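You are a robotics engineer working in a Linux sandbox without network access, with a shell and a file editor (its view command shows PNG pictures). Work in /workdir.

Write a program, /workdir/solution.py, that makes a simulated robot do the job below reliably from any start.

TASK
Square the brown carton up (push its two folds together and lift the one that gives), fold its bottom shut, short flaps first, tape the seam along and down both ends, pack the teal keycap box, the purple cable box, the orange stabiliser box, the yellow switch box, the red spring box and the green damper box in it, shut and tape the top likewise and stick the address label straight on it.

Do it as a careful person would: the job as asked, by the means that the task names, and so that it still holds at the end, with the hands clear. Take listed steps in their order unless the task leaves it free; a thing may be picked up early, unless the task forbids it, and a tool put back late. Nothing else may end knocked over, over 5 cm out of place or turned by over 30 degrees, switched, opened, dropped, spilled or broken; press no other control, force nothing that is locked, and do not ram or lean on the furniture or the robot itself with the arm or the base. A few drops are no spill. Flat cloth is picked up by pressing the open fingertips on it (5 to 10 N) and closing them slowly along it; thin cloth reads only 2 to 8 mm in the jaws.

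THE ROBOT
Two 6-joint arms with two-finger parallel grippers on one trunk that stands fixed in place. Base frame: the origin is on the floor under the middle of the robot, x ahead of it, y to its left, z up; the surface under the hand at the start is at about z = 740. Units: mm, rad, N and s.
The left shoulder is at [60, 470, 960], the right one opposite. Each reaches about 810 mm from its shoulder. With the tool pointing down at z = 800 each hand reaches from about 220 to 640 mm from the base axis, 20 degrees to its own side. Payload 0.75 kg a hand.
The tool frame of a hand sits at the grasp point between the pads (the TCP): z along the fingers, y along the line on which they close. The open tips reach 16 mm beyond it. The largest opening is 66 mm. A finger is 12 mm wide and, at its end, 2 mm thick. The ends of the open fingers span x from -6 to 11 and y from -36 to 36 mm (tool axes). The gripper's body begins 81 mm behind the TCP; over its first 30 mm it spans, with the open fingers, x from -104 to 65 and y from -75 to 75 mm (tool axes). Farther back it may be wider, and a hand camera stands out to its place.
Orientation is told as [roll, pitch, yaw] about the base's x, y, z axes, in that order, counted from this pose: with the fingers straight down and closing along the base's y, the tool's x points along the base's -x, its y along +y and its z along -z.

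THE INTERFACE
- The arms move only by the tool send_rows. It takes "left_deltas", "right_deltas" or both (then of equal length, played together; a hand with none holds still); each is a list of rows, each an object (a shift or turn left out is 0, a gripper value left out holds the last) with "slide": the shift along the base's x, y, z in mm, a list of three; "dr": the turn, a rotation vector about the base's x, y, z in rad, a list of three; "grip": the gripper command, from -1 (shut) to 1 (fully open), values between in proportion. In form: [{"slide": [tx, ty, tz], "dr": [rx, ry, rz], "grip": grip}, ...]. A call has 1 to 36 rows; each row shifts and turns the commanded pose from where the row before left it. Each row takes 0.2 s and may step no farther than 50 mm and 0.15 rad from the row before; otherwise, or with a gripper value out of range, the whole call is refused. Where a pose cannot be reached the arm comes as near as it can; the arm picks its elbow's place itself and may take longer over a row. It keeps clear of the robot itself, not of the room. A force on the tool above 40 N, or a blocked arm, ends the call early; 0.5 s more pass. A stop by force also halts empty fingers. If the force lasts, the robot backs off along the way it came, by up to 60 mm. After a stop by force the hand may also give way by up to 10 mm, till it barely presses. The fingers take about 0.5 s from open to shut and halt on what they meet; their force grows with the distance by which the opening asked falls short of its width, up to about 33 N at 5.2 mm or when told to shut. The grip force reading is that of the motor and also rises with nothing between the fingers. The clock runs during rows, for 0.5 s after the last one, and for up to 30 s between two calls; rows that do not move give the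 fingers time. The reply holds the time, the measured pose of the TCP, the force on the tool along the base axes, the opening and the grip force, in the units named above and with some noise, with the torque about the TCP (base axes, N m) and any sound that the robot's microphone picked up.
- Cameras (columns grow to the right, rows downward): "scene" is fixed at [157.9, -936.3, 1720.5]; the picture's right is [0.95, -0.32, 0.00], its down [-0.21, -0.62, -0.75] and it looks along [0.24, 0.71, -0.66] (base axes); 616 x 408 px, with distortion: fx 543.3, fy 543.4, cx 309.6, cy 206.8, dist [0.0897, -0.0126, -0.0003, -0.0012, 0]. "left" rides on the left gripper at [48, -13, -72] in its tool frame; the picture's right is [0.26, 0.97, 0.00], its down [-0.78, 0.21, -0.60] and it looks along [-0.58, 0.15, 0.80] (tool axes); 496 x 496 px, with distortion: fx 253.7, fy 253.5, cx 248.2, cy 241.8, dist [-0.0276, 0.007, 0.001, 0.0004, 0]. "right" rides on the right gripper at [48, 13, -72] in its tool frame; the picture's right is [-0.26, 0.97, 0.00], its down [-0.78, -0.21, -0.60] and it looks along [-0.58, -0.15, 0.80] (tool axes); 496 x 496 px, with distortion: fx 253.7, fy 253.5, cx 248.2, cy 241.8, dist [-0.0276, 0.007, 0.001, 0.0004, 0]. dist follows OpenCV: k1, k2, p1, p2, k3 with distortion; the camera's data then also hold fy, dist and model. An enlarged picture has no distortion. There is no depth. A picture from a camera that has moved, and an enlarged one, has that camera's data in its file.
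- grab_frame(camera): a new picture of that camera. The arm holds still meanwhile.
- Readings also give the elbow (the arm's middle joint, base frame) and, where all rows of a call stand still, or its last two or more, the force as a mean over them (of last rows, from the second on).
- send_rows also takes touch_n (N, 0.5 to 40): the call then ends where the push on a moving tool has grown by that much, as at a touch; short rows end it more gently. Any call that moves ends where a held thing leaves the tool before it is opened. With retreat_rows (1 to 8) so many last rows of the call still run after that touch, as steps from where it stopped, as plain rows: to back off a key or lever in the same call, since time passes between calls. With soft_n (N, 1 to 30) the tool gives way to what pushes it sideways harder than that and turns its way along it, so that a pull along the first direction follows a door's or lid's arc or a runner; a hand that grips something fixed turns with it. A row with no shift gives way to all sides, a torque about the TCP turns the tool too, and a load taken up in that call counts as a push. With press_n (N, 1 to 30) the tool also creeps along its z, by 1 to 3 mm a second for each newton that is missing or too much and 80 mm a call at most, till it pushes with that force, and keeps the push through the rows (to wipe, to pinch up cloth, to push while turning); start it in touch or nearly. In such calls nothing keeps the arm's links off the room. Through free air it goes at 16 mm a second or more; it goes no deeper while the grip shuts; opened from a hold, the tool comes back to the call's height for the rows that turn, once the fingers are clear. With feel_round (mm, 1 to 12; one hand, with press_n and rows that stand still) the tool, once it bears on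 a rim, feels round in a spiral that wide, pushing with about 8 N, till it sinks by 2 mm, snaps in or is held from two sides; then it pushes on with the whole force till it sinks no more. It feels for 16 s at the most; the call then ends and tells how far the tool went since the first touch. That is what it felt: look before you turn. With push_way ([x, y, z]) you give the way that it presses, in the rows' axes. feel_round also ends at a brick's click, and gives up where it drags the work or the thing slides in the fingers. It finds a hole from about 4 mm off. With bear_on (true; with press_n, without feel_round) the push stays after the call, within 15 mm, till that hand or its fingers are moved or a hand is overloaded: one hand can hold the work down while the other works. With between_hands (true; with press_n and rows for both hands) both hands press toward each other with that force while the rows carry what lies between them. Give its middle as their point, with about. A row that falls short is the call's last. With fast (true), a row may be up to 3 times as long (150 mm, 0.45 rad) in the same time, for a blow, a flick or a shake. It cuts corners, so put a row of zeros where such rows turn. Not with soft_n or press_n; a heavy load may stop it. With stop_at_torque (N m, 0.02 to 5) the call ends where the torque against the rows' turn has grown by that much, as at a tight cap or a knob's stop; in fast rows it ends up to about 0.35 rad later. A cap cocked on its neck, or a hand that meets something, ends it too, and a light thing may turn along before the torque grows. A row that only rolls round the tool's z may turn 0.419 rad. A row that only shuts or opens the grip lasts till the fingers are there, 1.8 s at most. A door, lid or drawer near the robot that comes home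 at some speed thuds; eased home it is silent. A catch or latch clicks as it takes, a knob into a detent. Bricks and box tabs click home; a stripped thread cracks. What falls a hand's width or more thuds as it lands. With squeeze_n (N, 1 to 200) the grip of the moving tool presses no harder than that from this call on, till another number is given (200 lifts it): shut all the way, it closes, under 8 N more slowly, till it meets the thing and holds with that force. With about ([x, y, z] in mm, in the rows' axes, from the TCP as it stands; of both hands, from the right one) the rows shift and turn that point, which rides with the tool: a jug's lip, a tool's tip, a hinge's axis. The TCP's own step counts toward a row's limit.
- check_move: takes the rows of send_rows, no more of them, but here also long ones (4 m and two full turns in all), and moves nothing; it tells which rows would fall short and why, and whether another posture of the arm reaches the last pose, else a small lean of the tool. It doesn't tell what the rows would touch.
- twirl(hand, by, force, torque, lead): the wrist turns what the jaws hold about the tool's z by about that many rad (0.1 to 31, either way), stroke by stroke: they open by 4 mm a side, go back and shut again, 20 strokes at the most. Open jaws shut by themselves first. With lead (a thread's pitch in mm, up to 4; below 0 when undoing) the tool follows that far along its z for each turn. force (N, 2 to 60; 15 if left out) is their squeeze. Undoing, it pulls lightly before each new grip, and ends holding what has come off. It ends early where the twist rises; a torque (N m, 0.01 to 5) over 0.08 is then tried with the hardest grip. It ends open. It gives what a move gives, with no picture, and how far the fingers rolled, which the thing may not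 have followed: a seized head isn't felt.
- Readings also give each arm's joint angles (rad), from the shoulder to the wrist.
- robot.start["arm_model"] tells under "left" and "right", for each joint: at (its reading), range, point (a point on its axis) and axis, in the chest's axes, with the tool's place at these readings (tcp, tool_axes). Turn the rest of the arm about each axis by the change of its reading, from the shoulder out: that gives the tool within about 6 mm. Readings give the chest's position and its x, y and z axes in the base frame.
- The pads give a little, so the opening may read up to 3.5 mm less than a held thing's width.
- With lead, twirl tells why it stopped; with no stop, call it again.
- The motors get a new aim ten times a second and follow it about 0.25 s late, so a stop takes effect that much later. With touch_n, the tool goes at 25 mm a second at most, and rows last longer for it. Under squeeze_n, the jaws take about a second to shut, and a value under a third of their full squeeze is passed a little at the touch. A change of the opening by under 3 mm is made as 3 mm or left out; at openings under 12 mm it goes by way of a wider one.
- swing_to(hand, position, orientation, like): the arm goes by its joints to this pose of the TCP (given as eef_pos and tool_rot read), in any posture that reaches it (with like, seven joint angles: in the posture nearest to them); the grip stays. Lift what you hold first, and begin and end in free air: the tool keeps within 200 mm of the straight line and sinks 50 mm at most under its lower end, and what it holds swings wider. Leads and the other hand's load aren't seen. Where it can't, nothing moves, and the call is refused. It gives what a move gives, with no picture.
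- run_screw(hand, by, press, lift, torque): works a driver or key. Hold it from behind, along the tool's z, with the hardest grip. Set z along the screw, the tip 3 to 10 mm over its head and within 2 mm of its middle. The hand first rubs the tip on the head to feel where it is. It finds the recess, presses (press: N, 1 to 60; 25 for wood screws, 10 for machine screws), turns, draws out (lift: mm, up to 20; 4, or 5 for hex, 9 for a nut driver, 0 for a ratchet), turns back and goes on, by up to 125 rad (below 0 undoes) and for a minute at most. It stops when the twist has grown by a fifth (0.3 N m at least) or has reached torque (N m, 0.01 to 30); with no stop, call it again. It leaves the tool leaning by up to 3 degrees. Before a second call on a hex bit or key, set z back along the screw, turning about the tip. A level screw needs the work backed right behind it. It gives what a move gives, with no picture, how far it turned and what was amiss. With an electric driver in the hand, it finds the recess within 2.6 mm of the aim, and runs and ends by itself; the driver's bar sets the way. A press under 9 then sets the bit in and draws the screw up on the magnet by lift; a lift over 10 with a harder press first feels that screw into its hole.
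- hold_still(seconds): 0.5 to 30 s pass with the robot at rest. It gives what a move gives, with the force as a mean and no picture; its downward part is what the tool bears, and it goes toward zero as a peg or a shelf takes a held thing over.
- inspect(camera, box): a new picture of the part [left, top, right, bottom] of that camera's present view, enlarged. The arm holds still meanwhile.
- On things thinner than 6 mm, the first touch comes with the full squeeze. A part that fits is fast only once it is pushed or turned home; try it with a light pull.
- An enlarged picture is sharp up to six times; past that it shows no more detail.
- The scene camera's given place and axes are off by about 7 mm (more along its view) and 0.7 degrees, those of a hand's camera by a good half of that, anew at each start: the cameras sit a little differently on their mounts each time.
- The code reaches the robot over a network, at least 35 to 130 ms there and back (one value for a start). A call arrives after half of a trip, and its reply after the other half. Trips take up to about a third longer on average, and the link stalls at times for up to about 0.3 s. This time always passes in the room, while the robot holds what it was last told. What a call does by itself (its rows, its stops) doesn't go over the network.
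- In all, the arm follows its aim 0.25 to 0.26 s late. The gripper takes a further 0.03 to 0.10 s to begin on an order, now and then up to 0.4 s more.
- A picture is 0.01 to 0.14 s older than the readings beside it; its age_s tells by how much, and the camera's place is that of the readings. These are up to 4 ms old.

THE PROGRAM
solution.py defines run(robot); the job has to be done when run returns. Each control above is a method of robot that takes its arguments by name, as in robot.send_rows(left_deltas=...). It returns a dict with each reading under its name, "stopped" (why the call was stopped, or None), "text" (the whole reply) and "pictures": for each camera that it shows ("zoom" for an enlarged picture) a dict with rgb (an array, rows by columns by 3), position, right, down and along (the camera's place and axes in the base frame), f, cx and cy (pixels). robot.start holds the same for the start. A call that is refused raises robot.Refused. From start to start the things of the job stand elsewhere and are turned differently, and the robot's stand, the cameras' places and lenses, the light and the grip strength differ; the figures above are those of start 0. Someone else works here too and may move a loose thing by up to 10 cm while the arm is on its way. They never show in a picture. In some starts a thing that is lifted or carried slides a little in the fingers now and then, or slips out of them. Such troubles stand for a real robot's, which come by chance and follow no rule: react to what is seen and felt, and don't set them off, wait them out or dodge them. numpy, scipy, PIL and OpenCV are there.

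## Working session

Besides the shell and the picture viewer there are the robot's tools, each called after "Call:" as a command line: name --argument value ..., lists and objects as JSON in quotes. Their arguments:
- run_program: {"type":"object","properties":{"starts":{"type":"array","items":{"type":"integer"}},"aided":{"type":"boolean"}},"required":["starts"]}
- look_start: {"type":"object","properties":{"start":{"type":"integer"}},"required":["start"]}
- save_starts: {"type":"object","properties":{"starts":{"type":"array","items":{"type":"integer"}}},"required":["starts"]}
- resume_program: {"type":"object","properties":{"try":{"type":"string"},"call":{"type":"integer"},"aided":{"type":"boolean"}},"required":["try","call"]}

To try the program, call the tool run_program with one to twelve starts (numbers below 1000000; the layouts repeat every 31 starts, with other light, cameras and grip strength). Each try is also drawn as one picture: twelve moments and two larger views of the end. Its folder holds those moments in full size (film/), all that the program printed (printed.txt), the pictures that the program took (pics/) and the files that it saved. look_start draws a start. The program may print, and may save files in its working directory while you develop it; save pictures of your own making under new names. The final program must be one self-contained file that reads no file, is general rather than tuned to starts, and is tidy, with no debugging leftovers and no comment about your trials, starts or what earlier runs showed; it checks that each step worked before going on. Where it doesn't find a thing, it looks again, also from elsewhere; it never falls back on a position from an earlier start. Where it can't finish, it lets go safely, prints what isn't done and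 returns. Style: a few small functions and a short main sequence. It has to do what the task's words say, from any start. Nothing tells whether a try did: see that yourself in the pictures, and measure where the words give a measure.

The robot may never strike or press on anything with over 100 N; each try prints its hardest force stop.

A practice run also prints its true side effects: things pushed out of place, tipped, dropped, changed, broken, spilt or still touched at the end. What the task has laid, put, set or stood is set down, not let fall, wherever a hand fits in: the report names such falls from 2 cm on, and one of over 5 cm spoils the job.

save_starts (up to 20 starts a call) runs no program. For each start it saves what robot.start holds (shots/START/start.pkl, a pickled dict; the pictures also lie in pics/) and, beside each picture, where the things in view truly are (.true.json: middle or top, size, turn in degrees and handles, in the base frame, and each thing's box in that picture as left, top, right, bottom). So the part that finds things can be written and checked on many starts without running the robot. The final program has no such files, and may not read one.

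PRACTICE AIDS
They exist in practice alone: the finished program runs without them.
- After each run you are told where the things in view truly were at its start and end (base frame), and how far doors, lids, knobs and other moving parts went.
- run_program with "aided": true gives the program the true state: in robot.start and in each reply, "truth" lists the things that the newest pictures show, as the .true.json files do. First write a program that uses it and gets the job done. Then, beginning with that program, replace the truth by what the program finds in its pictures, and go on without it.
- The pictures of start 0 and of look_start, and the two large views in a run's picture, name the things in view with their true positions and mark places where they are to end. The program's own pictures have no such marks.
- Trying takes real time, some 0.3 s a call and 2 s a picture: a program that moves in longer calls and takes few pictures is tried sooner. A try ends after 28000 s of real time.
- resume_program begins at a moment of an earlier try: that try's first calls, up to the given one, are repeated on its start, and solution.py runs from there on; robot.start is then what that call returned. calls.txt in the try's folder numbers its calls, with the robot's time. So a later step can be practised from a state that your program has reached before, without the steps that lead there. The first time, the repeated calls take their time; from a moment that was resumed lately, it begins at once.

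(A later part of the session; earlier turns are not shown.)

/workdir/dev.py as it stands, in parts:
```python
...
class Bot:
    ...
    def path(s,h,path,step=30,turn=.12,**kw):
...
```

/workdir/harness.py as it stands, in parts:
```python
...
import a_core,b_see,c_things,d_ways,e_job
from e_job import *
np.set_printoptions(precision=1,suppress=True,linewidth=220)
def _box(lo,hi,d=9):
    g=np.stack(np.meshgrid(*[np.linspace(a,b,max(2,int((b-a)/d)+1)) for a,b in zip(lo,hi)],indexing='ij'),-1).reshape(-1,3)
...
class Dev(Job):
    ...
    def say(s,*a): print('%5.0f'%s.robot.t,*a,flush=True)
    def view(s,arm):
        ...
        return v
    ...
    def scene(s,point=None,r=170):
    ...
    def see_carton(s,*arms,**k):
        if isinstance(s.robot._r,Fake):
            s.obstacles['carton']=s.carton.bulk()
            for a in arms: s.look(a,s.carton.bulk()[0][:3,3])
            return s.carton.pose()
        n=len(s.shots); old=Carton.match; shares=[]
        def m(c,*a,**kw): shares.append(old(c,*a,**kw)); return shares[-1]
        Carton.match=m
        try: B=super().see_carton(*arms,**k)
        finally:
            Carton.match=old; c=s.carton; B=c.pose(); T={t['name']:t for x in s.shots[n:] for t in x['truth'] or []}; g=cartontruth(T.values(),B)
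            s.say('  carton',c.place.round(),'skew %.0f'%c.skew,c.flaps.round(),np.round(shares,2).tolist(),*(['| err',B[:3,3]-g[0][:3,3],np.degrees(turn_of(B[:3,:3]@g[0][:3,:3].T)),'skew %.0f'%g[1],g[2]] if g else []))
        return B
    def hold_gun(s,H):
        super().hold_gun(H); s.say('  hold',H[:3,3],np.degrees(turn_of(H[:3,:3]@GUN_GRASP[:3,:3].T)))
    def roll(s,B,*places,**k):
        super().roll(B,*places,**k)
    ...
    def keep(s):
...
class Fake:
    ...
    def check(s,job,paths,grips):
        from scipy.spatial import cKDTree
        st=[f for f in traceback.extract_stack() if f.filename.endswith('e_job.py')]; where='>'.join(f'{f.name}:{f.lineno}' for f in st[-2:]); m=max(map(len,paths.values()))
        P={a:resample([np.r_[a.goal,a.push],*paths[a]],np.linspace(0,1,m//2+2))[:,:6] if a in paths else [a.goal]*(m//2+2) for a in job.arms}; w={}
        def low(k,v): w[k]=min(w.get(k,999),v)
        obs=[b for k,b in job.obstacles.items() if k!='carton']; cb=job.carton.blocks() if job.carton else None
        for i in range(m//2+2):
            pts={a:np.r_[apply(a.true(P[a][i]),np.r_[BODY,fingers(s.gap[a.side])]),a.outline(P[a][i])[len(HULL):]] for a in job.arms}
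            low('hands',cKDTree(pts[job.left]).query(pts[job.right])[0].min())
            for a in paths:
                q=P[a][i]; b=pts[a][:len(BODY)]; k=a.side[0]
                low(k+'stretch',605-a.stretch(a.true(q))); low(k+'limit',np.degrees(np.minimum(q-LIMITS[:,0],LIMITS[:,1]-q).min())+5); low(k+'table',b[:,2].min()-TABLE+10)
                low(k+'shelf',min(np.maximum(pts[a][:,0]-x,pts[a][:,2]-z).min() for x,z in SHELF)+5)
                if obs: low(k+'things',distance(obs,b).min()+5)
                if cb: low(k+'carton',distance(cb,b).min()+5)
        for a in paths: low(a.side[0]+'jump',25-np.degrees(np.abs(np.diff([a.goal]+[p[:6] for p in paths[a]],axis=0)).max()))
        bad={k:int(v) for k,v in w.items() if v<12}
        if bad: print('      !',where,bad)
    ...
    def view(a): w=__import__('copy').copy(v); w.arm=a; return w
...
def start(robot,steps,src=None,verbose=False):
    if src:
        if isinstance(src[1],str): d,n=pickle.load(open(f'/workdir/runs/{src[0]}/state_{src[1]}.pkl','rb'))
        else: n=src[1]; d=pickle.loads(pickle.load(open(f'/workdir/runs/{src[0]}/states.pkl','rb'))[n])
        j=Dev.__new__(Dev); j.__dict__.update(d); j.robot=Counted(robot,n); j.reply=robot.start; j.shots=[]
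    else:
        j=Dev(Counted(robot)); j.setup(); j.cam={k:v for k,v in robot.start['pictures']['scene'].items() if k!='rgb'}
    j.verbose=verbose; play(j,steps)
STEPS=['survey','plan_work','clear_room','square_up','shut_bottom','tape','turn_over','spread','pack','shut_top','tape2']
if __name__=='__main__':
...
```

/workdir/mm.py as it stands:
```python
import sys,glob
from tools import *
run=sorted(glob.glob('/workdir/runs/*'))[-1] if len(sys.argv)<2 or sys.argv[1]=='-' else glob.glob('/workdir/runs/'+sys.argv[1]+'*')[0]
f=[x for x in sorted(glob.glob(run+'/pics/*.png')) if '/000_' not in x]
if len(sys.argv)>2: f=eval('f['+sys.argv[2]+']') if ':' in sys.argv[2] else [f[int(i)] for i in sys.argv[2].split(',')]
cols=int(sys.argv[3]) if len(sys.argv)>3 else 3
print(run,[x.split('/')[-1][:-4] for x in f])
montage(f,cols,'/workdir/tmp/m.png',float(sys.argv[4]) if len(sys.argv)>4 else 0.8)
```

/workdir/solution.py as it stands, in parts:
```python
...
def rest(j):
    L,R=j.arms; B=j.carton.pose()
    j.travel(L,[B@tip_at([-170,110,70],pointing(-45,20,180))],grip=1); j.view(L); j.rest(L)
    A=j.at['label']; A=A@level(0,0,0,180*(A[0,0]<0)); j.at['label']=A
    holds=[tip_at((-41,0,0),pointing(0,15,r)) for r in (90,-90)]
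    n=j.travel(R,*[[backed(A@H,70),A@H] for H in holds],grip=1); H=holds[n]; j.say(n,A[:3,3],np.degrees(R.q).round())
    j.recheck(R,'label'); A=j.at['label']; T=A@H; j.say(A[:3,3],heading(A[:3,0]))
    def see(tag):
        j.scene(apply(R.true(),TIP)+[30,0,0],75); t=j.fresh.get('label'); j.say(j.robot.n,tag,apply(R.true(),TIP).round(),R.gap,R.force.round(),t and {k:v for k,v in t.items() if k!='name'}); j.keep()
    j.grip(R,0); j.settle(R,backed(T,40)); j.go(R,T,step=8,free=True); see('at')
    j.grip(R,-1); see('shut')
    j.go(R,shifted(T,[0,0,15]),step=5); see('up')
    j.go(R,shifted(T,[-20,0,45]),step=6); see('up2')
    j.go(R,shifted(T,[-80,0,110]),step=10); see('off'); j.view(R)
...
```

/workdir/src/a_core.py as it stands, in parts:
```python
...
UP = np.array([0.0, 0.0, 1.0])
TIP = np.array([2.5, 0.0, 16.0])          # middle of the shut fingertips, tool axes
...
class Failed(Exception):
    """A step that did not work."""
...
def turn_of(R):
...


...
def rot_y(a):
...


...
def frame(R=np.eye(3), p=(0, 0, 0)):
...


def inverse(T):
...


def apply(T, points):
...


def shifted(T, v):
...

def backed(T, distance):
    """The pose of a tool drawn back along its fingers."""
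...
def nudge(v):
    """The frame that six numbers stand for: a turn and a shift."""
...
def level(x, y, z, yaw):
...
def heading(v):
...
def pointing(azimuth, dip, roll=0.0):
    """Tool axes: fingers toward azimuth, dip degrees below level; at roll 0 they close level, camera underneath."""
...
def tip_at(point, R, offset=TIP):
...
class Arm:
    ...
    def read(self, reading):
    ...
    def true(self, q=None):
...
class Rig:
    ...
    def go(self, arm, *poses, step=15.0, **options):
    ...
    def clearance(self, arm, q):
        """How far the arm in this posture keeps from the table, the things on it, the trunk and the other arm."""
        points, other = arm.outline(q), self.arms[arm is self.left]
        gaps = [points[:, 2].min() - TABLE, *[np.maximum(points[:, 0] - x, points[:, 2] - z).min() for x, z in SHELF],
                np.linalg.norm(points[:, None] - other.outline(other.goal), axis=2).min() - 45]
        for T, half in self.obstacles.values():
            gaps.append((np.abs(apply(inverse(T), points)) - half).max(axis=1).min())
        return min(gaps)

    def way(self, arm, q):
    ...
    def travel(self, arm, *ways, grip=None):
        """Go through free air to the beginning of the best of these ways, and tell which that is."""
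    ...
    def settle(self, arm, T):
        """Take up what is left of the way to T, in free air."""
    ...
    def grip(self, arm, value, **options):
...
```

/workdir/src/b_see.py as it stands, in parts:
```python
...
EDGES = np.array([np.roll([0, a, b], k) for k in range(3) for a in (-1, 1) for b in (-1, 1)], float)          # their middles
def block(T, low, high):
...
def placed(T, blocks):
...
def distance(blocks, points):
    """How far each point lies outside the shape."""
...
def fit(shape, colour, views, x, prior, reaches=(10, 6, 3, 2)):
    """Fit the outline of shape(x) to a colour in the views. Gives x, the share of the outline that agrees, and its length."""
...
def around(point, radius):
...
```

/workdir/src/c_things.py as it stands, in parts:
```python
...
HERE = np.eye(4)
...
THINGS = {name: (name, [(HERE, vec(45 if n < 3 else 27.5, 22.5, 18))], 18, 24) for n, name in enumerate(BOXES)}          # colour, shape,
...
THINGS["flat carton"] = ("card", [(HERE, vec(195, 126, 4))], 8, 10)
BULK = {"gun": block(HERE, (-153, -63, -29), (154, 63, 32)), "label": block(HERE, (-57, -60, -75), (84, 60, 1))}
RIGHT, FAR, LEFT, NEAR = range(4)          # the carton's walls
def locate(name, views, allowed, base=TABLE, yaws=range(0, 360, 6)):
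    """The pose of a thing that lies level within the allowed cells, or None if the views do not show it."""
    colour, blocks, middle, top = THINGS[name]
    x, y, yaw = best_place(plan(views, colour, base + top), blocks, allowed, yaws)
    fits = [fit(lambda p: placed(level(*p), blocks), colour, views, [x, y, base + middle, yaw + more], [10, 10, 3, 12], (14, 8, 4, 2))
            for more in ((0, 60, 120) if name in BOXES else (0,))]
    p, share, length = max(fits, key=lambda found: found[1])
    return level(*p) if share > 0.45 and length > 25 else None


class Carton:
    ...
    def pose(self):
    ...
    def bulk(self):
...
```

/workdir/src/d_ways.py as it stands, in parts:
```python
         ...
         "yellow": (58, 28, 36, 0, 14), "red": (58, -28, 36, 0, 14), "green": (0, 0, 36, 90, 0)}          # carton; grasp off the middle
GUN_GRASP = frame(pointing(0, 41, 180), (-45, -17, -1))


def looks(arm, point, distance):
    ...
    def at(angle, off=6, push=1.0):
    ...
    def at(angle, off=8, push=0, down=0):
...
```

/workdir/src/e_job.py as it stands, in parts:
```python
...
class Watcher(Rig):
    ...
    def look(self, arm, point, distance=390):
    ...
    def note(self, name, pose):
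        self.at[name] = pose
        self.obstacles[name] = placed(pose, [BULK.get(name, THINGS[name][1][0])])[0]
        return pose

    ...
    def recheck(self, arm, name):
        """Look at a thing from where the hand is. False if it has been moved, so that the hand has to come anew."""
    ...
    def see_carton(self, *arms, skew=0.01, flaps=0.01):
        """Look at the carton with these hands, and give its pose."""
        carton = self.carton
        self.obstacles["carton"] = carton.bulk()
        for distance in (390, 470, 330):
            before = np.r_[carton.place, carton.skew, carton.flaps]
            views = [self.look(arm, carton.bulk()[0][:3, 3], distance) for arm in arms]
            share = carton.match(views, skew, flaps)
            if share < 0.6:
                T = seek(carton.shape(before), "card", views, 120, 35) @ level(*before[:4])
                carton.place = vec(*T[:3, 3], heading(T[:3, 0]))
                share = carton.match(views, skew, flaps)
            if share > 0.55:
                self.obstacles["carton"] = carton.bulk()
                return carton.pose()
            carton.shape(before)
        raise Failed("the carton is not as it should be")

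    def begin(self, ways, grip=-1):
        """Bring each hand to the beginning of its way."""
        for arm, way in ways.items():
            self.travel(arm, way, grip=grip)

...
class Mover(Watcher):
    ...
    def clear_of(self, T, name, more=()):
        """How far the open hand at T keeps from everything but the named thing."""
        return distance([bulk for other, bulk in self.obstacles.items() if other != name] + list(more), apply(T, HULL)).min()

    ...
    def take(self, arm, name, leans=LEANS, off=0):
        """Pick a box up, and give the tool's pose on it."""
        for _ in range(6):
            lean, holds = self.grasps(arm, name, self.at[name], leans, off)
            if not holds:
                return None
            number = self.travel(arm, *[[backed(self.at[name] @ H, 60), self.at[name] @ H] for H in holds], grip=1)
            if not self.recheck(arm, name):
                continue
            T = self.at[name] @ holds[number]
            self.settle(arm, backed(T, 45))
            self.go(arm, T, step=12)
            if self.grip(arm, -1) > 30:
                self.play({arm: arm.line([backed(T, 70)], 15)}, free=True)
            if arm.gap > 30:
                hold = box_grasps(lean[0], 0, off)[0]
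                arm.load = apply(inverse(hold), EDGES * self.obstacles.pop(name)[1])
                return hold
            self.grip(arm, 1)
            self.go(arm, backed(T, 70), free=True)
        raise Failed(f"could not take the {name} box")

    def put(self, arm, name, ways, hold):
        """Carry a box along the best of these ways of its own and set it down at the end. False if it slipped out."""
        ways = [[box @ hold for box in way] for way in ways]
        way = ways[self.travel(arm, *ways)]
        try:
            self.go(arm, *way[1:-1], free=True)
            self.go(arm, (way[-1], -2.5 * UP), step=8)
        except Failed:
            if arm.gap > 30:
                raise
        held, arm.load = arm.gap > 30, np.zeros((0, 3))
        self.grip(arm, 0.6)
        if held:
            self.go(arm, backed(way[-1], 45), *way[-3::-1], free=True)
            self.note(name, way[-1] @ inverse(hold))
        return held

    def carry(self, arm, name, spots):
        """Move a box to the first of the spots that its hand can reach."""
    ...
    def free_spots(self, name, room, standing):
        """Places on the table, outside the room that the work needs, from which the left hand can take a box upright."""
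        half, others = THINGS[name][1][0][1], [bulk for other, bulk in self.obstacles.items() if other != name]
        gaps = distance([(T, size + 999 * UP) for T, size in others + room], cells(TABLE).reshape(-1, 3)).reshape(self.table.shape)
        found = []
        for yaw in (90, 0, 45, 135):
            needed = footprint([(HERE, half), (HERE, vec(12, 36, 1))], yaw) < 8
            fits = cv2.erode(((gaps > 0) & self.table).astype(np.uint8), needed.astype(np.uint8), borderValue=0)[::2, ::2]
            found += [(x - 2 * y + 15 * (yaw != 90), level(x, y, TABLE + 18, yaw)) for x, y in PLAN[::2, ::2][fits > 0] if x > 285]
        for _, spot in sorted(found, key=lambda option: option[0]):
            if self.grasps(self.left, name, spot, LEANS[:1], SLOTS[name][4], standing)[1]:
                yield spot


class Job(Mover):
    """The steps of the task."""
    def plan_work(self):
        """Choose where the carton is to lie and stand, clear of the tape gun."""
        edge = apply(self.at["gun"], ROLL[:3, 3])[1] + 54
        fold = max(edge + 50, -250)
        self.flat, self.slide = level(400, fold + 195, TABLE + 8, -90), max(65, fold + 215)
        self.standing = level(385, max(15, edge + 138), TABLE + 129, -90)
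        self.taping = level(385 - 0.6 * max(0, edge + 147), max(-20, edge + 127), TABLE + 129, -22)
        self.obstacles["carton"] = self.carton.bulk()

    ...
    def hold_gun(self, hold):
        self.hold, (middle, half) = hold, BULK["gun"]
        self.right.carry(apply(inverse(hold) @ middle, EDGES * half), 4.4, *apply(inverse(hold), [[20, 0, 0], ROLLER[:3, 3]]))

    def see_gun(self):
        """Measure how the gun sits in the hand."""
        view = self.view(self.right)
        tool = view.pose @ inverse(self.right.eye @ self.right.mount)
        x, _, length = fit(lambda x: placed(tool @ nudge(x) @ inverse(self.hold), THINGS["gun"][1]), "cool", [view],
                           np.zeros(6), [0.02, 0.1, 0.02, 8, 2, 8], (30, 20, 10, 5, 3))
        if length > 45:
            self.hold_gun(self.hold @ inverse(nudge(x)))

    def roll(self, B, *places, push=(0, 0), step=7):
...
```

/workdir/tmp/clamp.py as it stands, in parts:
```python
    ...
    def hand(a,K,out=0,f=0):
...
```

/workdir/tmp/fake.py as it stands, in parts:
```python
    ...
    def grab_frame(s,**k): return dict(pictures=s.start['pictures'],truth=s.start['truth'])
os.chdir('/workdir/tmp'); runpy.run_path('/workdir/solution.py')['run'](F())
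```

```bash
cd /workdir; python3 mm.py - -8: 4 0.75
```

```text
/workdir/runs/082_start0 []Traceback (most recent call last):
  File "/workdir/mm.py", line 8, in <module>
    montage(f,cols,'/workdir/tmp/m.png',float(sys.argv[4]) if len(sys.argv)>4 else 0.8)
    ~~~~~~~^^^^^^^^^^^^^^^^^^^^^^^^^^^^^^^^^^^^^^^^^^^^^^^^^^^^^^^^^^^^^^^^^^^^^^^^^^^^
  File "/workdir/tools.py", line 12, in montage
    h=max(i.shape[0] for i in ims); w=max(i.shape[1] for i in ims)
ValueError: max() iterable argument is empty
```

View /workdir/tmp/m.png

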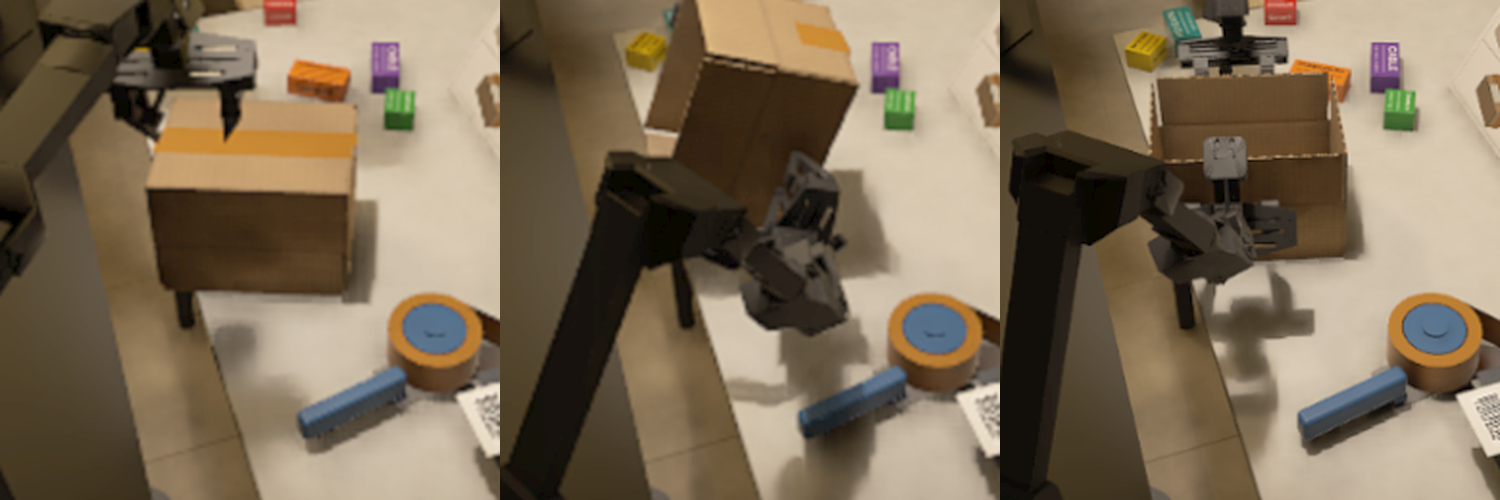

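```bash
cd /workdir; sed -i 's/    j.travel(L,\[B@tip_at(\[-170,110,70\],pointing(-45,20,180))\],grip=1); j.view(L); j.rest(L)/    j.travel(L,[B@tip_at([-190,70,130],pointing(-45,35,180))],grip=1); j.view(L); j.rest(L)/' solution.py
```

```text
(no output)
```

Call:
resume_program --try "081_start0" --call 358 --aided true

```text
start 0: the program ran to its end; ended at 948 s after 21 calls; force stops 0; side effects: post label is still touched; picture: runs/083_start0/film.png
truly, at the start (base frame, mm): brown carton middle [476.0, 90.0, 742.0], turned -90.0 degrees; teal keycap box middle [350.0, 297.0, 758.0], turned -171.0 degrees; brown carton inside top [434.0, 90.0, 823.0], turned -90.0 degrees; purple cable box middle [675.0, 276.0, 758.0], turned -111.0 degrees; orange stabiliser box middle [565.0, 276.0, 758.0], turned -35.0 degrees; yellow switch box middle [327.0, 436.0, 758.0], turned 48.0 degrees; red spring box middle [566.0, 486.0, 758.0], turned 163.0 degrees; green damper box middle [657.0, 169.0, 758.0], turned -115.0 degrees; address label middle [561.0, -400.0, 815.0], turned -90.0 degrees; brown carton back bottom flap middle [387.0, -70.0, 751.0], turned to 0.0 degrees (shut 90.0, open 0.0); brown carton front bottom flap middle [387.0, 90.0, 742.0], turned to 0.0 degrees (shut 90.0, open 0.0); brown carton left bottom flap middle [391.0, 125.0, 748.0], turned to 0.0 degrees (shut 90.0, open 0.0); brown carton right bottom flap middle [391.0, -105.0, 745.0], turned to -0.0 degrees (shut 90.0, open 0.0); brown carton back wall middle [476.0, -70.0, 751.0], turned to 178.0 degrees (shut 90.0, open 0.0); brown carton left wall middle [476.0, 125.0, 748.0], turned to 2.0 degrees (shut 90.0, open 0.0); brown carton right wall middle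 [476.0, -105.0, 745.0], turned to 2.0 degrees (shut 90.0, open 0.0)
truly, at the end (base frame, mm): brown carton middle [356.0, -40.0, 790.0], turned 165.0 degrees; address label middle [476.0, -401.0, 906.0], turned -90.0 degrees; label feeder middle [587.0, -400.0, 777.0], turned -90.0 degrees; blue tape gun middle [490.0, -273.0, 769.0], turned 11.0 degrees; brown carton front top flap middle [366.0, -1.0, 838.0], turned to 90.2 degrees (shut 90.0, open 0.0); brown carton left top flap middle [447.0, 19.0, 834.0], turned to 90.0 degrees (shut 90.0, open 0.0); brown carton left wall middle [486.0, 10.0, 790.0], turned to 87.6 degrees (shut 90.0, open 0.0)
truly, parts that move: brown carton back bottom flap turns from 90 (shut) to 0 (open) degrees: 0 at the start, 0 to 90 on the way, 90 at the end; brown carton front bottom flap turns from 90 (shut) to 0 (open) degrees: 0 at the start, 0 to 0 on the way, 0 at the end; brown carton left bottom flap turns from 90 (shut) to 0 (open) degrees: 0 at the start, 0 to 0 on the way, 0 at the end; brown carton right bottom flap turns from 90 (shut) to 0 (open) degrees: -0 at the start, -0 to -0 on the way, -0 at the end; brown carton back wall turns from 90 (shut) to 0 (open) degrees: 178 at the start, 92.4 to 178 on the way, 92.4 at the end; brown carton left wall turns from 90 (shut) to 0 (open) degrees: 2 at the start, 2 to 87.6 on the way, 87.6 at the end; brown carton right wall turns from 90 (shut) to 0 (open) degrees: 2 at the start, 2 to 87.6 on the way, 87.6 at the end; brown carton front top flap turns from 90 (shut) to 0 (open) degrees: 90.2 at the start, 90.2 to 90.2 on the way, 90.2 at the end
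  935 0 [ 562.5 -403.   817. ] [ 19.  30. 150.  21. -74.  86.]
  935 [ 559.8 -403.2  817.9] -0.1456943734782811
  940 370 at [ 518. -402.  818.] 32.6 [-5.  0.  4.] {'centre': [561.0, -400.0, 815.0], 'size': [76.0, 114.0, 0.0], 'yaw': -90.0, 'tilt': 0, 'foot_top_z': [814.0, 816.0]}
  941 372 shut [ 519. -403.  819.] 0.5 [-14.  -2.  11.] {'centre': [561.0, -400.0, 818.0], 'size': [76.0, 114.0, 0.0], 'yaw': -90.0, 'tilt': 0, 'foot_top_z': [815.0, 822.0]}
  943 374 up [ 520. -405.  834.] 0.0 [ 4.  0. -9.] {'centre': [562.0, -403.0, 826.0], 'size': [76.0, 114.0, 0.0], 'yaw': -91.0, 'tilt': 12, 'foot_top_z': [815.0, 838.0]}
  945 376 up2 [ 500. -403.  864.] 0.0 [ 4.  0. -8.] {'centre': [537.0, -401.0, 842.0], 'size': [76.0, 114.0, 0.0], 'yaw': -90.0, 'tilt': 30, 'foot_top_z': [817.0, 867.0]}
  948 378 off [ 439. -403.  929.] 0.0 [ 6.  2. -7.] {'centre': [476.0, -401.0, 906.0], 'size': [76.0, 114.0, 0.0], 'yaw': -90.0, 'tilt': 30, 'foot_top_z': [881.0, 932.0]}
  948 END
```

```bash
cd /workdir; python3 mm.py - -8: 4 0.75
```

```text
/workdir/runs/083_start0 ['429_left', '434_right', '438_zoom', '440_zoom', '442_zoom', '445_zoom', '447_zoom', '448_right']
```

View /workdir/tmp/m.png

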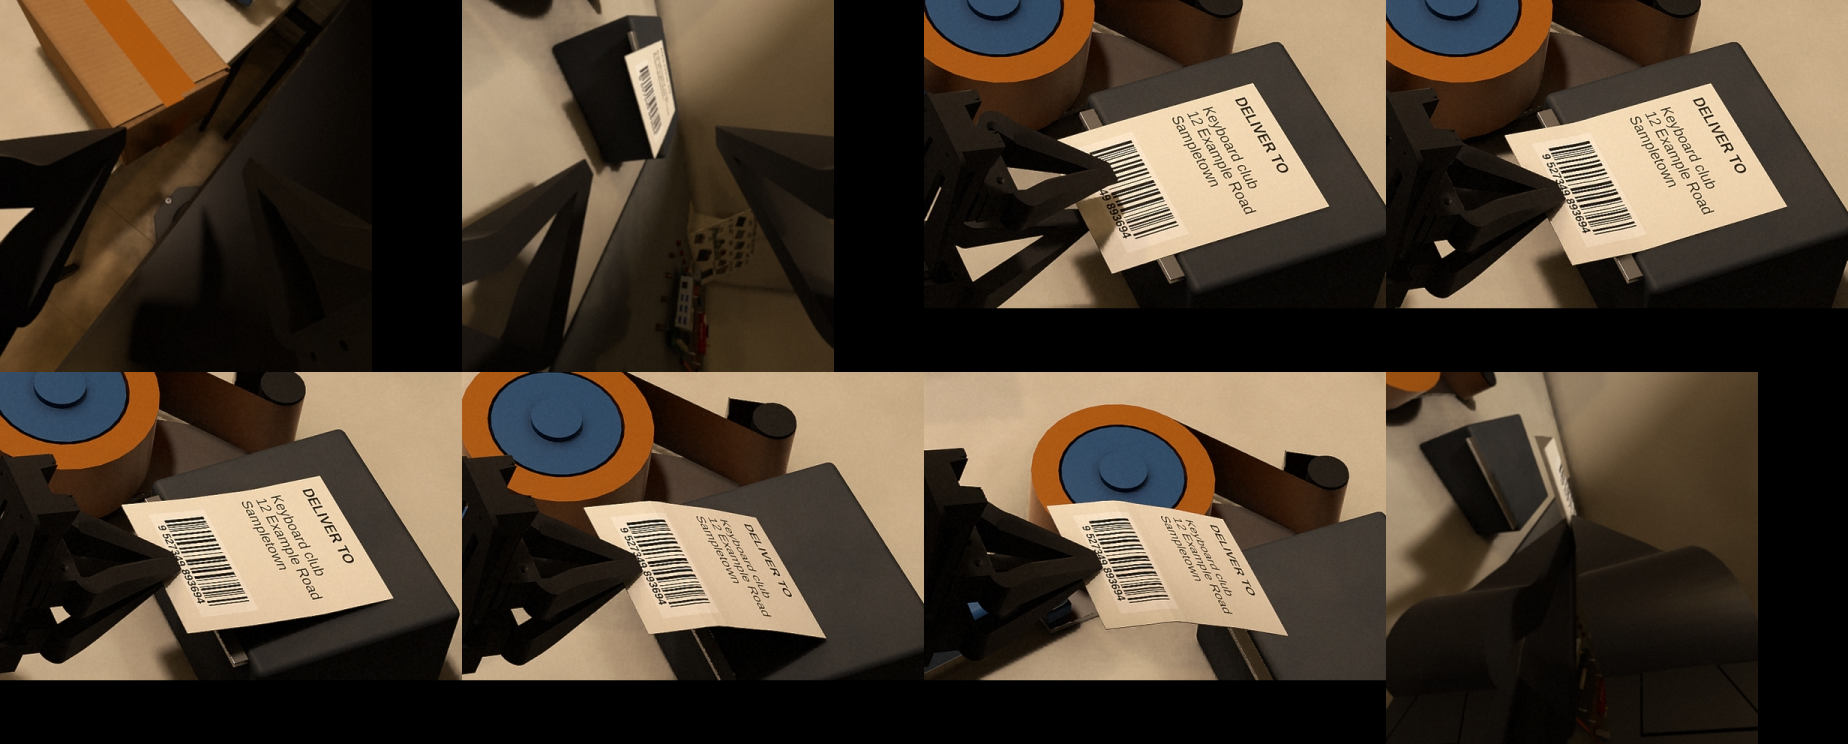

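```bash
cd /workdir; cat >> src/d_ways.py <<'E'


def laying(B, rise, lift=0):
    """The pose of the held end of the label, when its free end lies on the right half of the top and rises by this angle."""
    return B @ frame(rot_y(np.radians(rise)), (57, -40, 52 + lift)) @ frame(rot_y(np.radians(25 - rise)), (-76, 0, 0)) @ frame(p=(19, 0, 0))


def dabbing(B, x, y):
    """The shut left fingers press on the top."""
    return [(B @ tip_at((x, y, z), pointing(-55, 62)), -down * UP) for z, down in ((66, 0), (54, 8), (54, 8), (66, 0))]
E
cat >> src/c_things.py <<'E'


def bent_label(T, droop):
    """The label as it hangs from the fingers that hold its near end."""
    return [block(T, (-57, -38, -0.2), (-19, 38, 0.2)), block(T @ frame(rot_y(np.radians(droop)), (-19, 0, 0)), (0, -38, -0.2), (76, 38, 0.2))]
E
cat > solution.py <<'E'
import sys; sys.path.insert(0,'/workdir')
from harness import *
def rest(j):
    L,R=j.arms; H=tip_at((-41,0,0),pointing(0,0,90))
    B=j.see_carton(L)
    def see(tag):
        j.scene(apply(B,[0,-40,60]),75); t=j.fresh.get('label'); j.say(j.robot.n,tag,apply(inverse(B)@R.true(),TIP).round(),R.gap,t and (apply(inverse(B),t['centre']).round(),t['yaw']+90-round(heading(B[:3,0])),t['tilt'],t['foot_top_z'])); j.keep()
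    way=[laying(B,38,15)@H]+[laying(B,a)@H for a in (38,28,18,8,0)]
    j.travel(R,[laying(B,38,70)@H]+way); j.go(R,way[0],free=True); see('hover'); j.view(L); j.view(R)
    j.go(R,*way[1:3],step=6); see('touch')
    j.go(R,*way[3:],step=6); see('flat')
    d=dabbing(B,25,-40); j.travel(L,[shifted(d[0][0],50*UP)]+d,grip=-1); j.go(L,*d[:3],step=8); see('press')
    j.grip(R,-0.65); see('open')
    j.go(R,shifted(way[-1],-40*B[:3,0]),step=6); see('back')
    j.go(R,shifted(backed(way[-1],90),20*UP),free=True)
    j.go(L,d[3],*dabbing(B,0,-40),*dabbing(B,-38,-40),*dabbing(B,42,-40),shifted(d[0][0],80*UP),step=8); see('done')
def run(robot):
    start(robot,[rest],('083_start0',378))
E
```

```text
(no output)
```

Call:
resume_program --try "083_start0" --call 378 --aided true

```text
start 0: the program ran to its end; ended at 973 s after 17 calls; force stops 0; side effects: post label is still touched; picture: runs/084_start0/film.png
truly, at the start (base frame, mm): brown carton middle [476.0, 90.0, 742.0], turned -90.0 degrees; teal keycap box middle [350.0, 297.0, 758.0], turned -171.0 degrees; brown carton inside top [434.0, 90.0, 823.0], turned -90.0 degrees; purple cable box middle [675.0, 276.0, 758.0], turned -111.0 degrees; orange stabiliser box middle [565.0, 276.0, 758.0], turned -35.0 degrees; yellow switch box middle [327.0, 436.0, 758.0], turned 48.0 degrees; red spring box middle [566.0, 486.0, 758.0], turned 163.0 degrees; green damper box middle [657.0, 169.0, 758.0], turned -115.0 degrees; address label middle [561.0, -400.0, 815.0], turned -90.0 degrees; brown carton back bottom flap middle [387.0, -70.0, 751.0], turned to 0.0 degrees (shut 90.0, open 0.0); brown carton front bottom flap middle [387.0, 90.0, 742.0], turned to 0.0 degrees (shut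 90.0, open 0.0); brown carton left bottom flap middle [391.0, 125.0, 748.0], turned to 0.0 degrees (shut 90.0, open 0.0); brown carton right bottom flap middle [391.0, -105.0, 745.0], turned to -0.0 degrees (shut 90.0, open 0.0); brown carton back wall middle [476.0, -70.0, 751.0], turned to 178.0 degrees (shut 90.0, open 0.0); brown carton left wall middle [476.0, 125.0, 748.0], turned to 2.0 degrees (shut 90.0, open 0.0); brown carton right wall middle [476.0, -105.0, 745.0], turned to 2.0 degrees (shut 90.0, open 0.0)
truly, at the end (base frame, mm): brown carton middle [356.0, -40.0, 790.0], turned 165.0 degrees; address label middle [368.0, 2.0, 841.0], turned -105.0 degrees; brown carton front top flap middle [366.0, -1.0, 838.0], turned to 90.2 degrees (shut 90.0, open 0.0); brown carton right top flap middle [300.0, 61.0, 834.0], turned to 89.9 degrees (shut 90.0, open 0.0); brown carton left top flap middle [447.0, 19.0, 834.0], turned to 89.9 degrees (shut 90.0, open 0.0); brown carton back top flap middle [381.0, 81.0, 838.0], turned to 90.1 degrees (shut 90.0, open 0.0); brown carton right wall middle [260.0, 69.0, 790.0], turned to 87.6 degrees (shut 90.0, open 0.0); brown carton left wall middle [487.0, 11.0, 790.0], turned to 87.6 degrees (shut 90.0, open 0.0); brown carton back wall middle [391.0, 120.0, 790.0], turned to 92.4 degrees (shut 90.0, open 0.0); brown carton back bottom flap middle [381.0, 81.0, 742.0], turned to 90.0 degrees (shut 90.0, open 0.0); blue tape gun middle [490.0, -273.0, 769.0], turned 11.0 degrees
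truly, parts that move: brown carton back bottom flap turns from 90 (shut) to 0 (open) degrees: 0 at the start, 0 to 90 on the way, 90 at the end; brown carton front bottom flap turns from 90 (shut) to 0 (open) degrees: 0 at the start, 0 to 0 on the way, 0 at the end; brown carton left bottom flap turns from 90 (shut) to 0 (open) degrees: 0 at the start, 0 to 0 on the way, 0 at the end; brown carton right bottom flap turns from 90 (shut) to 0 (open) degrees: -0 at the start, -0 to -0 on the way, -0 at the end; brown carton back wall turns from 90 (shut) to 0 (open) degrees: 178 at the start, 92.4 to 178 on the way, 92.4 at the end; brown carton left wall turns from 90 (shut) to 0 (open) degrees: 2 at the start, 2 to 87.6 on the way, 87.6 at the end; brown carton right wall turns from 90 (shut) to 0 (open) degrees: 2 at the start, 2 to 87.6 on the way, 87.6 at the end; brown carton front top flap turns from 90 (shut) to 0 (open) degrees: 90.2 at the start, 90.2 to 90.2 on the way, 90.2 at the end
  951   carton [377.  38. 792. -15.] skew 92 [90. 92. 90. 92.] [0.69] | err [ 0.24 -0.8   1.54] [-0.11  0.03 -0.25] skew 88 bb90 bt90 ft90 lt90 rt90
  958 383 hover [-24. -39. 123.] 0.0 (array([  9., -37.,  93.]), 1.0, 39, [852.0, 919.0])
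  961 387 touch [-30. -40.  97.] 0.0 (array([  7., -39.,  74.]), 0.0, 30, [839.0, 893.0])
  964 389 flat [-39. -39.  64.] 0.0 (array([  3., -38.,  57.]), 0.0, 2, [840.0, 859.0])
  970 392 press [-39. -39.  62.] 0.0 (array([  3., -38.,  57.]), 0.0, 1, [840.0, 858.0])
  971 394 open [-39. -39.  63.] 12.0 (array([  2., -37.,  54.]), 0.0, 1, [840.0, 853.0])
  973    >> right hand out of reach, approached as far as the arm can: row 5 (row 5: the arm would meet the robot's body; short by 4.0 mm and 
  973 FAILED Failed('a move was cut short: out of reach') together:315 < go:318 < rest:14 < play:154
```

```bash
cd /workdir; python3 mm.py - -9: 5 0.6
```

```text
/workdir/runs/084_start0 ['448_zoom', '450_left', '453_zoom', '454_left', '455_right', '457_zoom', '459_zoom', '462_zoom', '464_zoom']
```

View /workdir/tmp/m.png

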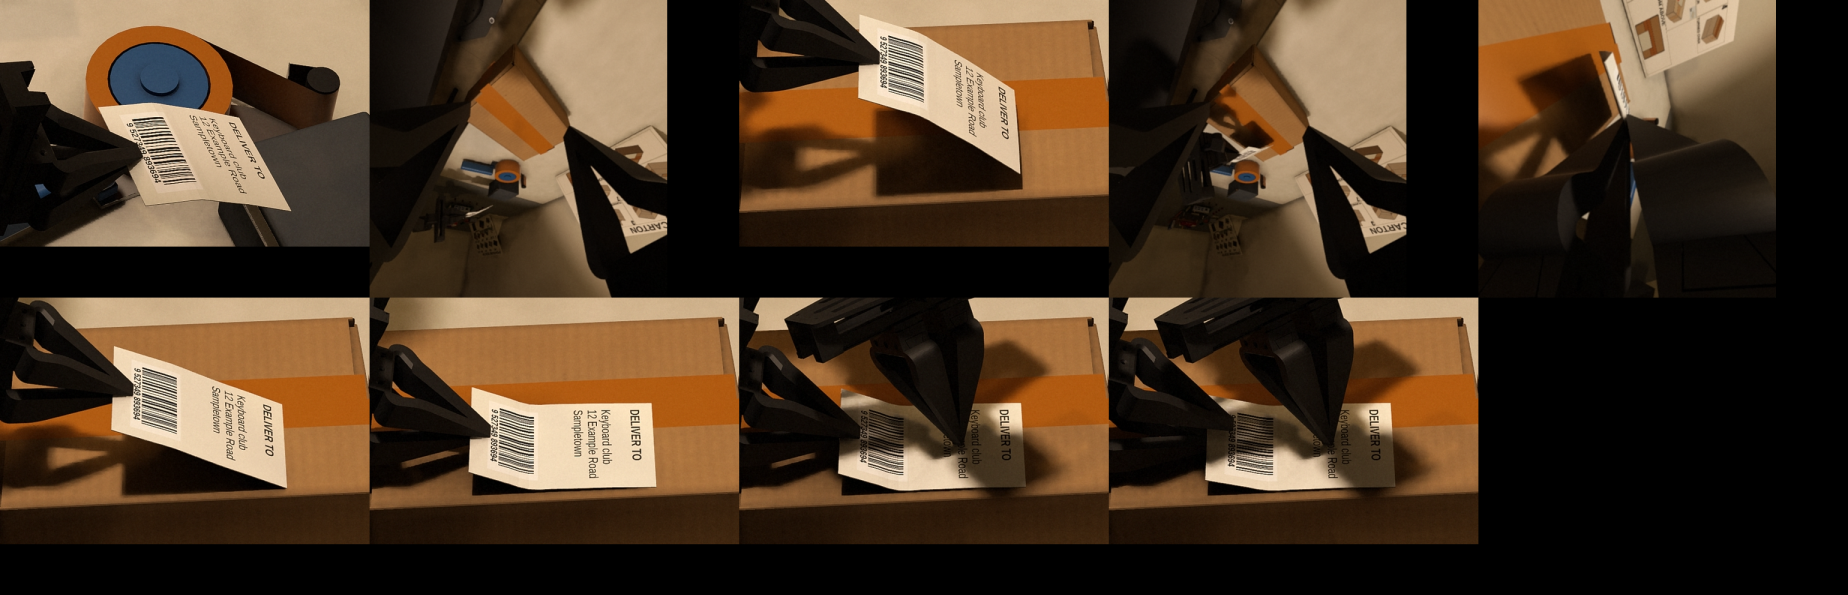

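```bash
cd /workdir; python3 - <<'E'
def sub(path,*pairs):
    s=open(path).read()
    for a,b in pairs:
        assert a in s,(path,a)
        s=s.replace(a,b)
    open(path,'w').write(s)
sub('src/a_core.py',("""        for T, half in self.obstacles.values():
            gaps.append((np.abs(apply(inverse(T), points)) - half).max(axis=1).min())
        return min(gaps)
""","""        return min(gaps + [(np.abs(apply(inverse(T), points)) - half).max(axis=1).min() for T, half in self.things()])

    def things(self, but=None):
        \"\"\"The blocks that everything on the table takes up.\"\"\"
        return [bulk for name, blocks in self.obstacles.items() if name != but for bulk in blocks]
"""))
sub('src/c_things.py',("""BULK = {"gun": block(HERE, (-153, -63, -29), (154, 63, 32)), "label": block(HERE, (-57, -60, -75), (84, 60, 1))}""",
"""BULK = {"gun": [block(HERE, (-153, -30, -29), (-21, -4, 17)), block(HERE, (-21, -63, -29), (154, 63, 32))],
        "label": [block(HERE, (-57, -60, -75), (84, 60, 1))]}"""),
("""    return level(*p) if share > 0.45""","""    if name == "label":
        p[3] = (p[3] + 90) % 180 - 90
    return level(*p) if share > 0.45"""))
s=open('src/d_ways.py').read(); s=s[:s.index("def laying")]+'''def laying(B, rise, lift=0):
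    """The pose of the held end of the label, when its free end lies on the right half of the top and rises by this angle."""
    return B @ frame(rot_y(np.radians(rise)), (79, -40, 52 + lift)) @ frame(rot_y(np.radians(31 - rise)), (-76, 0, 0)) @ frame(p=(19, 0, 0))


def dabbing(B, x, y):
    """The shut left fingers press on the top."""
    return [(B @ tip_at((x, y, z), pointing(-90, 62)), -down * UP) for z, down in ((68, 0), (54, 8), (54, 8), (68, 0))]
'''
s=s.replace("(-45, -17, -1))\n","(-45, -17, -1))\nLABEL_GRASP = tip_at((-41, 0, 0), pointing(0, 0, 90))\n")
open('src/d_ways.py','w').write(s)
sub('src/e_job.py',
("placed(pose, [BULK.get(name, THINGS[name][1][0])])[0]","placed(pose, BULK.get(name, THINGS[name][1]))"),
('self.obstacles["carton"] = carton.bulk()','self.obstacles["carton"] = [carton.bulk()]'),
('self.obstacles["carton"] = self.carton.bulk()','self.obstacles["carton"] = [self.carton.bulk()]'),
("distance([bulk for other, bulk in self.obstacles.items() if other != name] + list(more)","distance(self.things(name) + list(more)"),
("THINGS[name][1][0][1], [bulk for other, bulk in self.obstacles.items() if other != name]","THINGS[name][1][0][1], self.things(name)"),
("EDGES * self.obstacles.pop(name)[1])","EDGES * self.obstacles.pop(name)[0][1])"),
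("""        self.hold, (middle, half) = hold, BULK["gun"]
        self.right.carry(apply(inverse(hold) @ middle, EDGES * half), 4.4,""","""        self.hold, points = hold, np.concatenate([apply(T, EDGES * half) for T, half in BULK["gun"]])
        self.right.carry(apply(inverse(hold), points), 4.4,"""),
('''    def see_gun(self):
        """Measure how the gun sits in the hand."""
        view = self.view(self.right)
        tool = view.pose @ inverse(self.right.eye @ self.right.mount)
        x, _, length = fit(lambda x: placed(tool @ nudge(x) @ inverse(self.hold), THINGS["gun"][1]), "cool", [view],
                           np.zeros(6), [0.02, 0.1, 0.02, 8, 2, 8], (30, 20, 10, 5, 3))
        if length > 45:
            self.hold_gun(self.hold @ inverse(nudge(x)))
''','''    def see_gun(self):
        self.hold_gun(self.seat(self.right, "gun", "cool", self.hold))
'''),
('''    def begin(self, ways''','''    def seat(self, arm, name, colour, hold):
        """Measure how a thing sits in the hand, and give the tool's pose on it."""
        view = self.view(arm)
        tool = view.pose @ inverse(arm.eye @ arm.mount)
        x, _, length = fit(lambda x: placed(tool @ nudge(x) @ inverse(hold), THINGS[name][1]), colour, [view],
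                           np.zeros(6), [0.02, 0.1, 0.02, 8, 2, 8], (30, 20, 10, 5, 3))
        return hold @ inverse(nudge(x)) if length > 45 else hold

    def begin(self, ways'''),
('''        ways = [[box @ hold for box in way] for way in ways]
        way = ways[self.travel(arm, *ways)]
''','''        way = ways[self.travel(arm, *[[box @ hold for box in way] for way in ways])]
        hold = self.seat(arm, name, name, hold)
        way = [box @ hold for box in way]
'''))
s=open('src/e_job.py').read()
s+='''
    def take_label(self):
        """Pinch the end of the label that stands out from the feeder, and peel it off."""
        right, grasp = self.right, frame(rot_y(np.radians(15)), (-41, 0, 0)) @ frame(p=(41, 0, 0)) @ LABEL_GRASP
        for _ in range(5):
            T = self.at["label"] @ grasp
            self.travel(right, [backed(T, 70), T], grip=1)
            if self.recheck(right, "label"):
                break
        T, out = self.at["label"] @ grasp, -self.at["label"][:3, 0]
        self.grip(right, 0)
        self.settle(right, backed(T, 40))
        self.go(right, T, step=8, free=True)
        self.grip(right, -1)
        self.go(right, *[shifted(T, back * out + lift * UP) for back, lift in ((0, 15), (20, 45), (60, 110))], step=6, free=True)
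        right.load = apply(inverse(LABEL_GRASP), [[50, y, -30] for y in (-38, 38)])

    def stick_label(self):
        """Lay the label on the top, free end first, and press it down."""
        left, right = self.left, self.right
        self.take_label()
        B = self.see_carton(left)
        hover, press = laying(B, 42, 15), dabbing(B, 45, -40)
        self.travel(right, [laying(B, rise, lift) @ LABEL_GRASP for rise, lift in ((42, 70), (42, 15), (0, 0))])
        self.go(right, hover @ LABEL_GRASP, free=True)
        self.travel(left, [backed(press[0][0], 130), *press], grip=1)
        x, _, length = fit(lambda x: bent_label(hover @ level(*x[:4]), x[4]), "white", [self.view(left)], [0, 0, 0, 0, 12], [4, 4, 1.5, 6, 8])
        if length < 20:
            raise Failed("the label is not in the hand")
        hold = inverse(level(*x[:4])) @ LABEL_GRASP
        self.go(right, *[laying(B, rise) @ hold for rise in (42, 32, 21, 10, 0)], step=6)
        self.grip(left, -1)
        self.go(left, *press[:3], step=8)
        self.grip(right, -0.65)
        T = laying(B, 0) @ hold
        self.go(right, backed(T, 28), shifted(backed(T, 40), 70 * UP), step=8, free=True)
        right.carry()
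        self.rest(right)
        self.go(left, press[3], *[step for x in (22, -16, 60) for y in (-40, -16, -64) for step in dabbing(B, x, y)], step=10)
        self.go(left, backed(press[0][0], 80), free=True)
        middle = apply(B, [22, -40, 52])
        if locate("label", [self.look(left, middle, 300)], around(middle, 40), middle[2] - 75) is None:
            raise Failed("the label is not on the carton")
        self.rest(left)


def run(robot):
    job = Job(robot)
    steps = (job.survey, job.plan_work, job.clear_room, job.square_up, job.shut_bottom, job.tape,
             job.turn_over, job.spread, job.pack, job.shut_top, job.tape, job.stick_label)
    for number, step in enumerate(steps):
        try:
            step()
        except (Failed, robot.Refused) as reason:
            print(f"Stopped: {reason}. Not done:", ", ".join(later.__name__ for later in steps[number:]))
            return
    print("The carton is packed, taped and labelled.")
'''
open('src/e_job.py','w').write(s)
sub('harness.py',("s.obstacles['carton']=s.carton.bulk()","s.obstacles['carton']=[s.carton.bulk()]"),
("obs=[b for k,b in job.obstacles.items() if k!='carton']","obs=job.things('carton')"),
("'shut_top','tape2']","'shut_top','tape2','stick_label']"),
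("j.reply=robot.start; j.shots=[]","j.reply=robot.start; j.shots=[]; j.obstacles={k:v if isinstance(v,list) else [v] for k,v in j.obstacles.items()}"),
("from e_job import *\n","from e_job import *\ndel run\n"),
("""    def hold_gun(s,H):
        super().hold_gun(H); s.say('  hold',H[:3,3],np.degrees(turn_of(H[:3,:3]@GUN_GRASP[:3,:3].T)))
""","""    def seat(s,arm,name,colour,hold):
        H=super().seat(arm,name,colour,hold); d=H[:3,3]-hold[:3,3]; a=np.degrees(turn_of(H[:3,:3]@hold[:3,:3].T))
        if s.verbose or H is hold or np.abs(d).max()>6 or np.abs(a).max()>6: s.say('  seat',name,d.round(),a.round())
        return H
"""))
E
cat > build.py <<'E'
import re,glob,sys
out=[]
for f in sorted(glob.glob('/workdir/src/[a-z]_*.py')):
    out.append(re.sub(r'^from [a-z]_\w+ import \*\n+','',open(f).read()).strip('\n'))
open(sys.argv[1] if len(sys.argv)>1 else '/workdir/solution.py','w').write('\n\n\n'.join(out)+'\n')
E
python3 harness.py 0 | tail -n 14
cat > solution.py <<'E'
import sys; sys.path.insert(0,'/workdir')
from harness import *
def rest(j):
    j.at['label']=j.at['label']@level(0,0,0,180*(j.at['label'][0,0]<0))
    old=e_job.fit
    def f(*a): r=old(*a); print(r); return r
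    e_job.fit=f
    j.stick_label(); j.scene(apply(j.carton.pose(),[0,-40,60]),100)
def run(robot):
    start(robot,[rest],('081_start0',358))
E
```

```text
      ! carry:177>take:145 {'llimit': 11}
      ! carry:177>take:147 {'llimit': 11}
      ! pack_box:447>take:145 {'lshelf': 10}
      ! shut_top:466>perform:112 {'llimit': 7, 'lcarton': 3, 'rcarton': 9}
      ! shut_top:468 {'llimit': 7, 'lcarton': 3}
      ! shut_top:472>perform:112 {'lcarton': 3}
      ! shut_top:476>perform:112 {'rcarton': 3}
      ! shut_top:478 {'lcarton': 3, 'rcarton': 3}
      ! tape:390 {'lshelf': 11}
      ! tape:398 {'lshelf': 11}
      ! tape:405>roll:362 {'rshelf': -3}
      ! cut_tape:376>roll:362 {'rshelf': -5}
      ! cut_tape:378>roll:362 {'rshelf': -7}
  849 FAILED Failed('the left arm finds no clear way') way:350 < travel:357 < stick_label:506 < play:158
```

Call:
resume_program --try "081_start0" --call 358 --aided true

```text
start 0: the program ran to its end; ended at 938 s after 12 calls; force stops 0; side effects: post label is still touched; picture: runs/085_start0/film.png
truly, at the start (base frame, mm): brown carton middle [476.0, 90.0, 742.0], turned -90.0 degrees; teal keycap box middle [350.0, 297.0, 758.0], turned -171.0 degrees; brown carton inside top [434.0, 90.0, 823.0], turned -90.0 degrees; purple cable box middle [675.0, 276.0, 758.0], turned -111.0 degrees; orange stabiliser box middle [565.0, 276.0, 758.0], turned -35.0 degrees; yellow switch box middle [327.0, 436.0, 758.0], turned 48.0 degrees; red spring box middle [566.0, 486.0, 758.0], turned 163.0 degrees; green damper box middle [657.0, 169.0, 758.0], turned -115.0 degrees; address label middle [561.0, -400.0, 815.0], turned -90.0 degrees; brown carton back bottom flap middle [387.0, -70.0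, 751.0], turned to 0.0 degrees (shut 90.0, open 0.0); brown carton front bottom flap middle [387.0, 90.0, 742.0], turned to 0.0 degrees (shut 90.0, open 0.0); brown carton left bottom flap middle [391.0, 125.0, 748.0], turned to 0.0 degrees (shut 90.0, open 0.0); brown carton right bottom flap middle [391.0, -105.0, 745.0], turned to -0.0 degrees (shut 90.0, open 0.0); brown carton back wall middle [476.0, -70.0, 751.0], turned to 178.0 degrees (shut 90.0, open 0.0); brown carton left wall middle [476.0, 125.0, 748.0], turned to 2.0 degrees (shut 90.0, open 0.0); brown carton right wall middle [476.0, -105.0, 745.0], turned to 2.0 degrees (shut 90.0, open 0.0)
truly, at the end (base frame, mm): brown carton middle [356.0, -40.0, 790.0], turned 165.0 degrees; address label middle [398.0, -4.0, 890.0], turned -104.0 degrees; brown carton front top flap middle [366.0, -1.0, 838.0], turned to 90.2 degrees (shut 90.0, open 0.0); brown carton back top flap middle [381.0, 80.0, 838.0], turned to 90.3 degrees (shut 90.0, open 0.0); brown carton right top flap middle [300.0, 61.0, 834.0], turned to 90.0 degrees (shut 90.0, open 0.0); brown carton left top flap middle [447.0, 19.0, 834.0], turned to 90.0 degrees (shut 90.0, open 0.0); brown carton right wall middle [260.0, 69.0, 790.0], turned to 87.6 degrees (shut 90.0, open 0.0); brown carton back wall middle [391.0, 120.0, 790.0], turned to 92.4 degrees (shut 90.0, open 0.0); brown carton left wall middle [486.0, 10.0, 790.0], turned to 87.6 degrees (shut 90.0, open 0.0); brown carton back bottom flap middle [381.0, 80.0, 742.0], turned to 90.0 degrees (shut 90.0, open 0.0); blue tape gun middle [490.0, -273.0, 769.0], turned 11.0 degrees
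truly, parts that move: brown carton back bottom flap turns from 90 (shut) to 0 (open) degrees: 0 at the start, 0 to 90 on the way, 90 at the end; brown carton front bottom flap turns from 90 (shut) to 0 (open) degrees: 0 at the start, 0 to 0 on the way, 0 at the end; brown carton left bottom flap turns from 90 (shut) to 0 (open) degrees: 0 at the start, 0 to 0 on the way, 0 at the end; brown carton right bottom flap turns from 90 (shut) to 0 (open) degrees: -0 at the start, -0 to -0 on the way, -0 at the end; brown carton back wall turns from 90 (shut) to 0 (open) degrees: 178 at the start, 92.4 to 178 on the way, 92.4 at the end; brown carton left wall turns from 90 (shut) to 0 (open) degrees: 2 at the start, 2 to 87.6 on the way, 87.6 at the end; brown carton right wall turns from 90 (shut) to 0 (open) degrees: 2 at the start, 2 to 87.6 on the way, 87.6 at the end; brown carton front top flap turns from 90 (shut) to 0 (open) degrees: 90.2 at the start, 90.2 to 90.2 on the way, 90.2 at the end
  930   carton [376.  39. 792. -15.] skew 92 [90. 92. 90. 92.] [0.67] | err [-0.37 -0.41  1.83] [-0.11  0.03 -0.25] skew 88 bb90 bt90 ft90 lt90 rt90
  938 FAILED Failed('the left arm finds no clear way') way:350 < travel:357 < stick_label:506 < rest:8 < play:157
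```

```bash
cd /workdir; python3 mm.py - -3: 3 0.9
```

```text
/workdir/runs/085_start0 ['429_right', '436_left']
```

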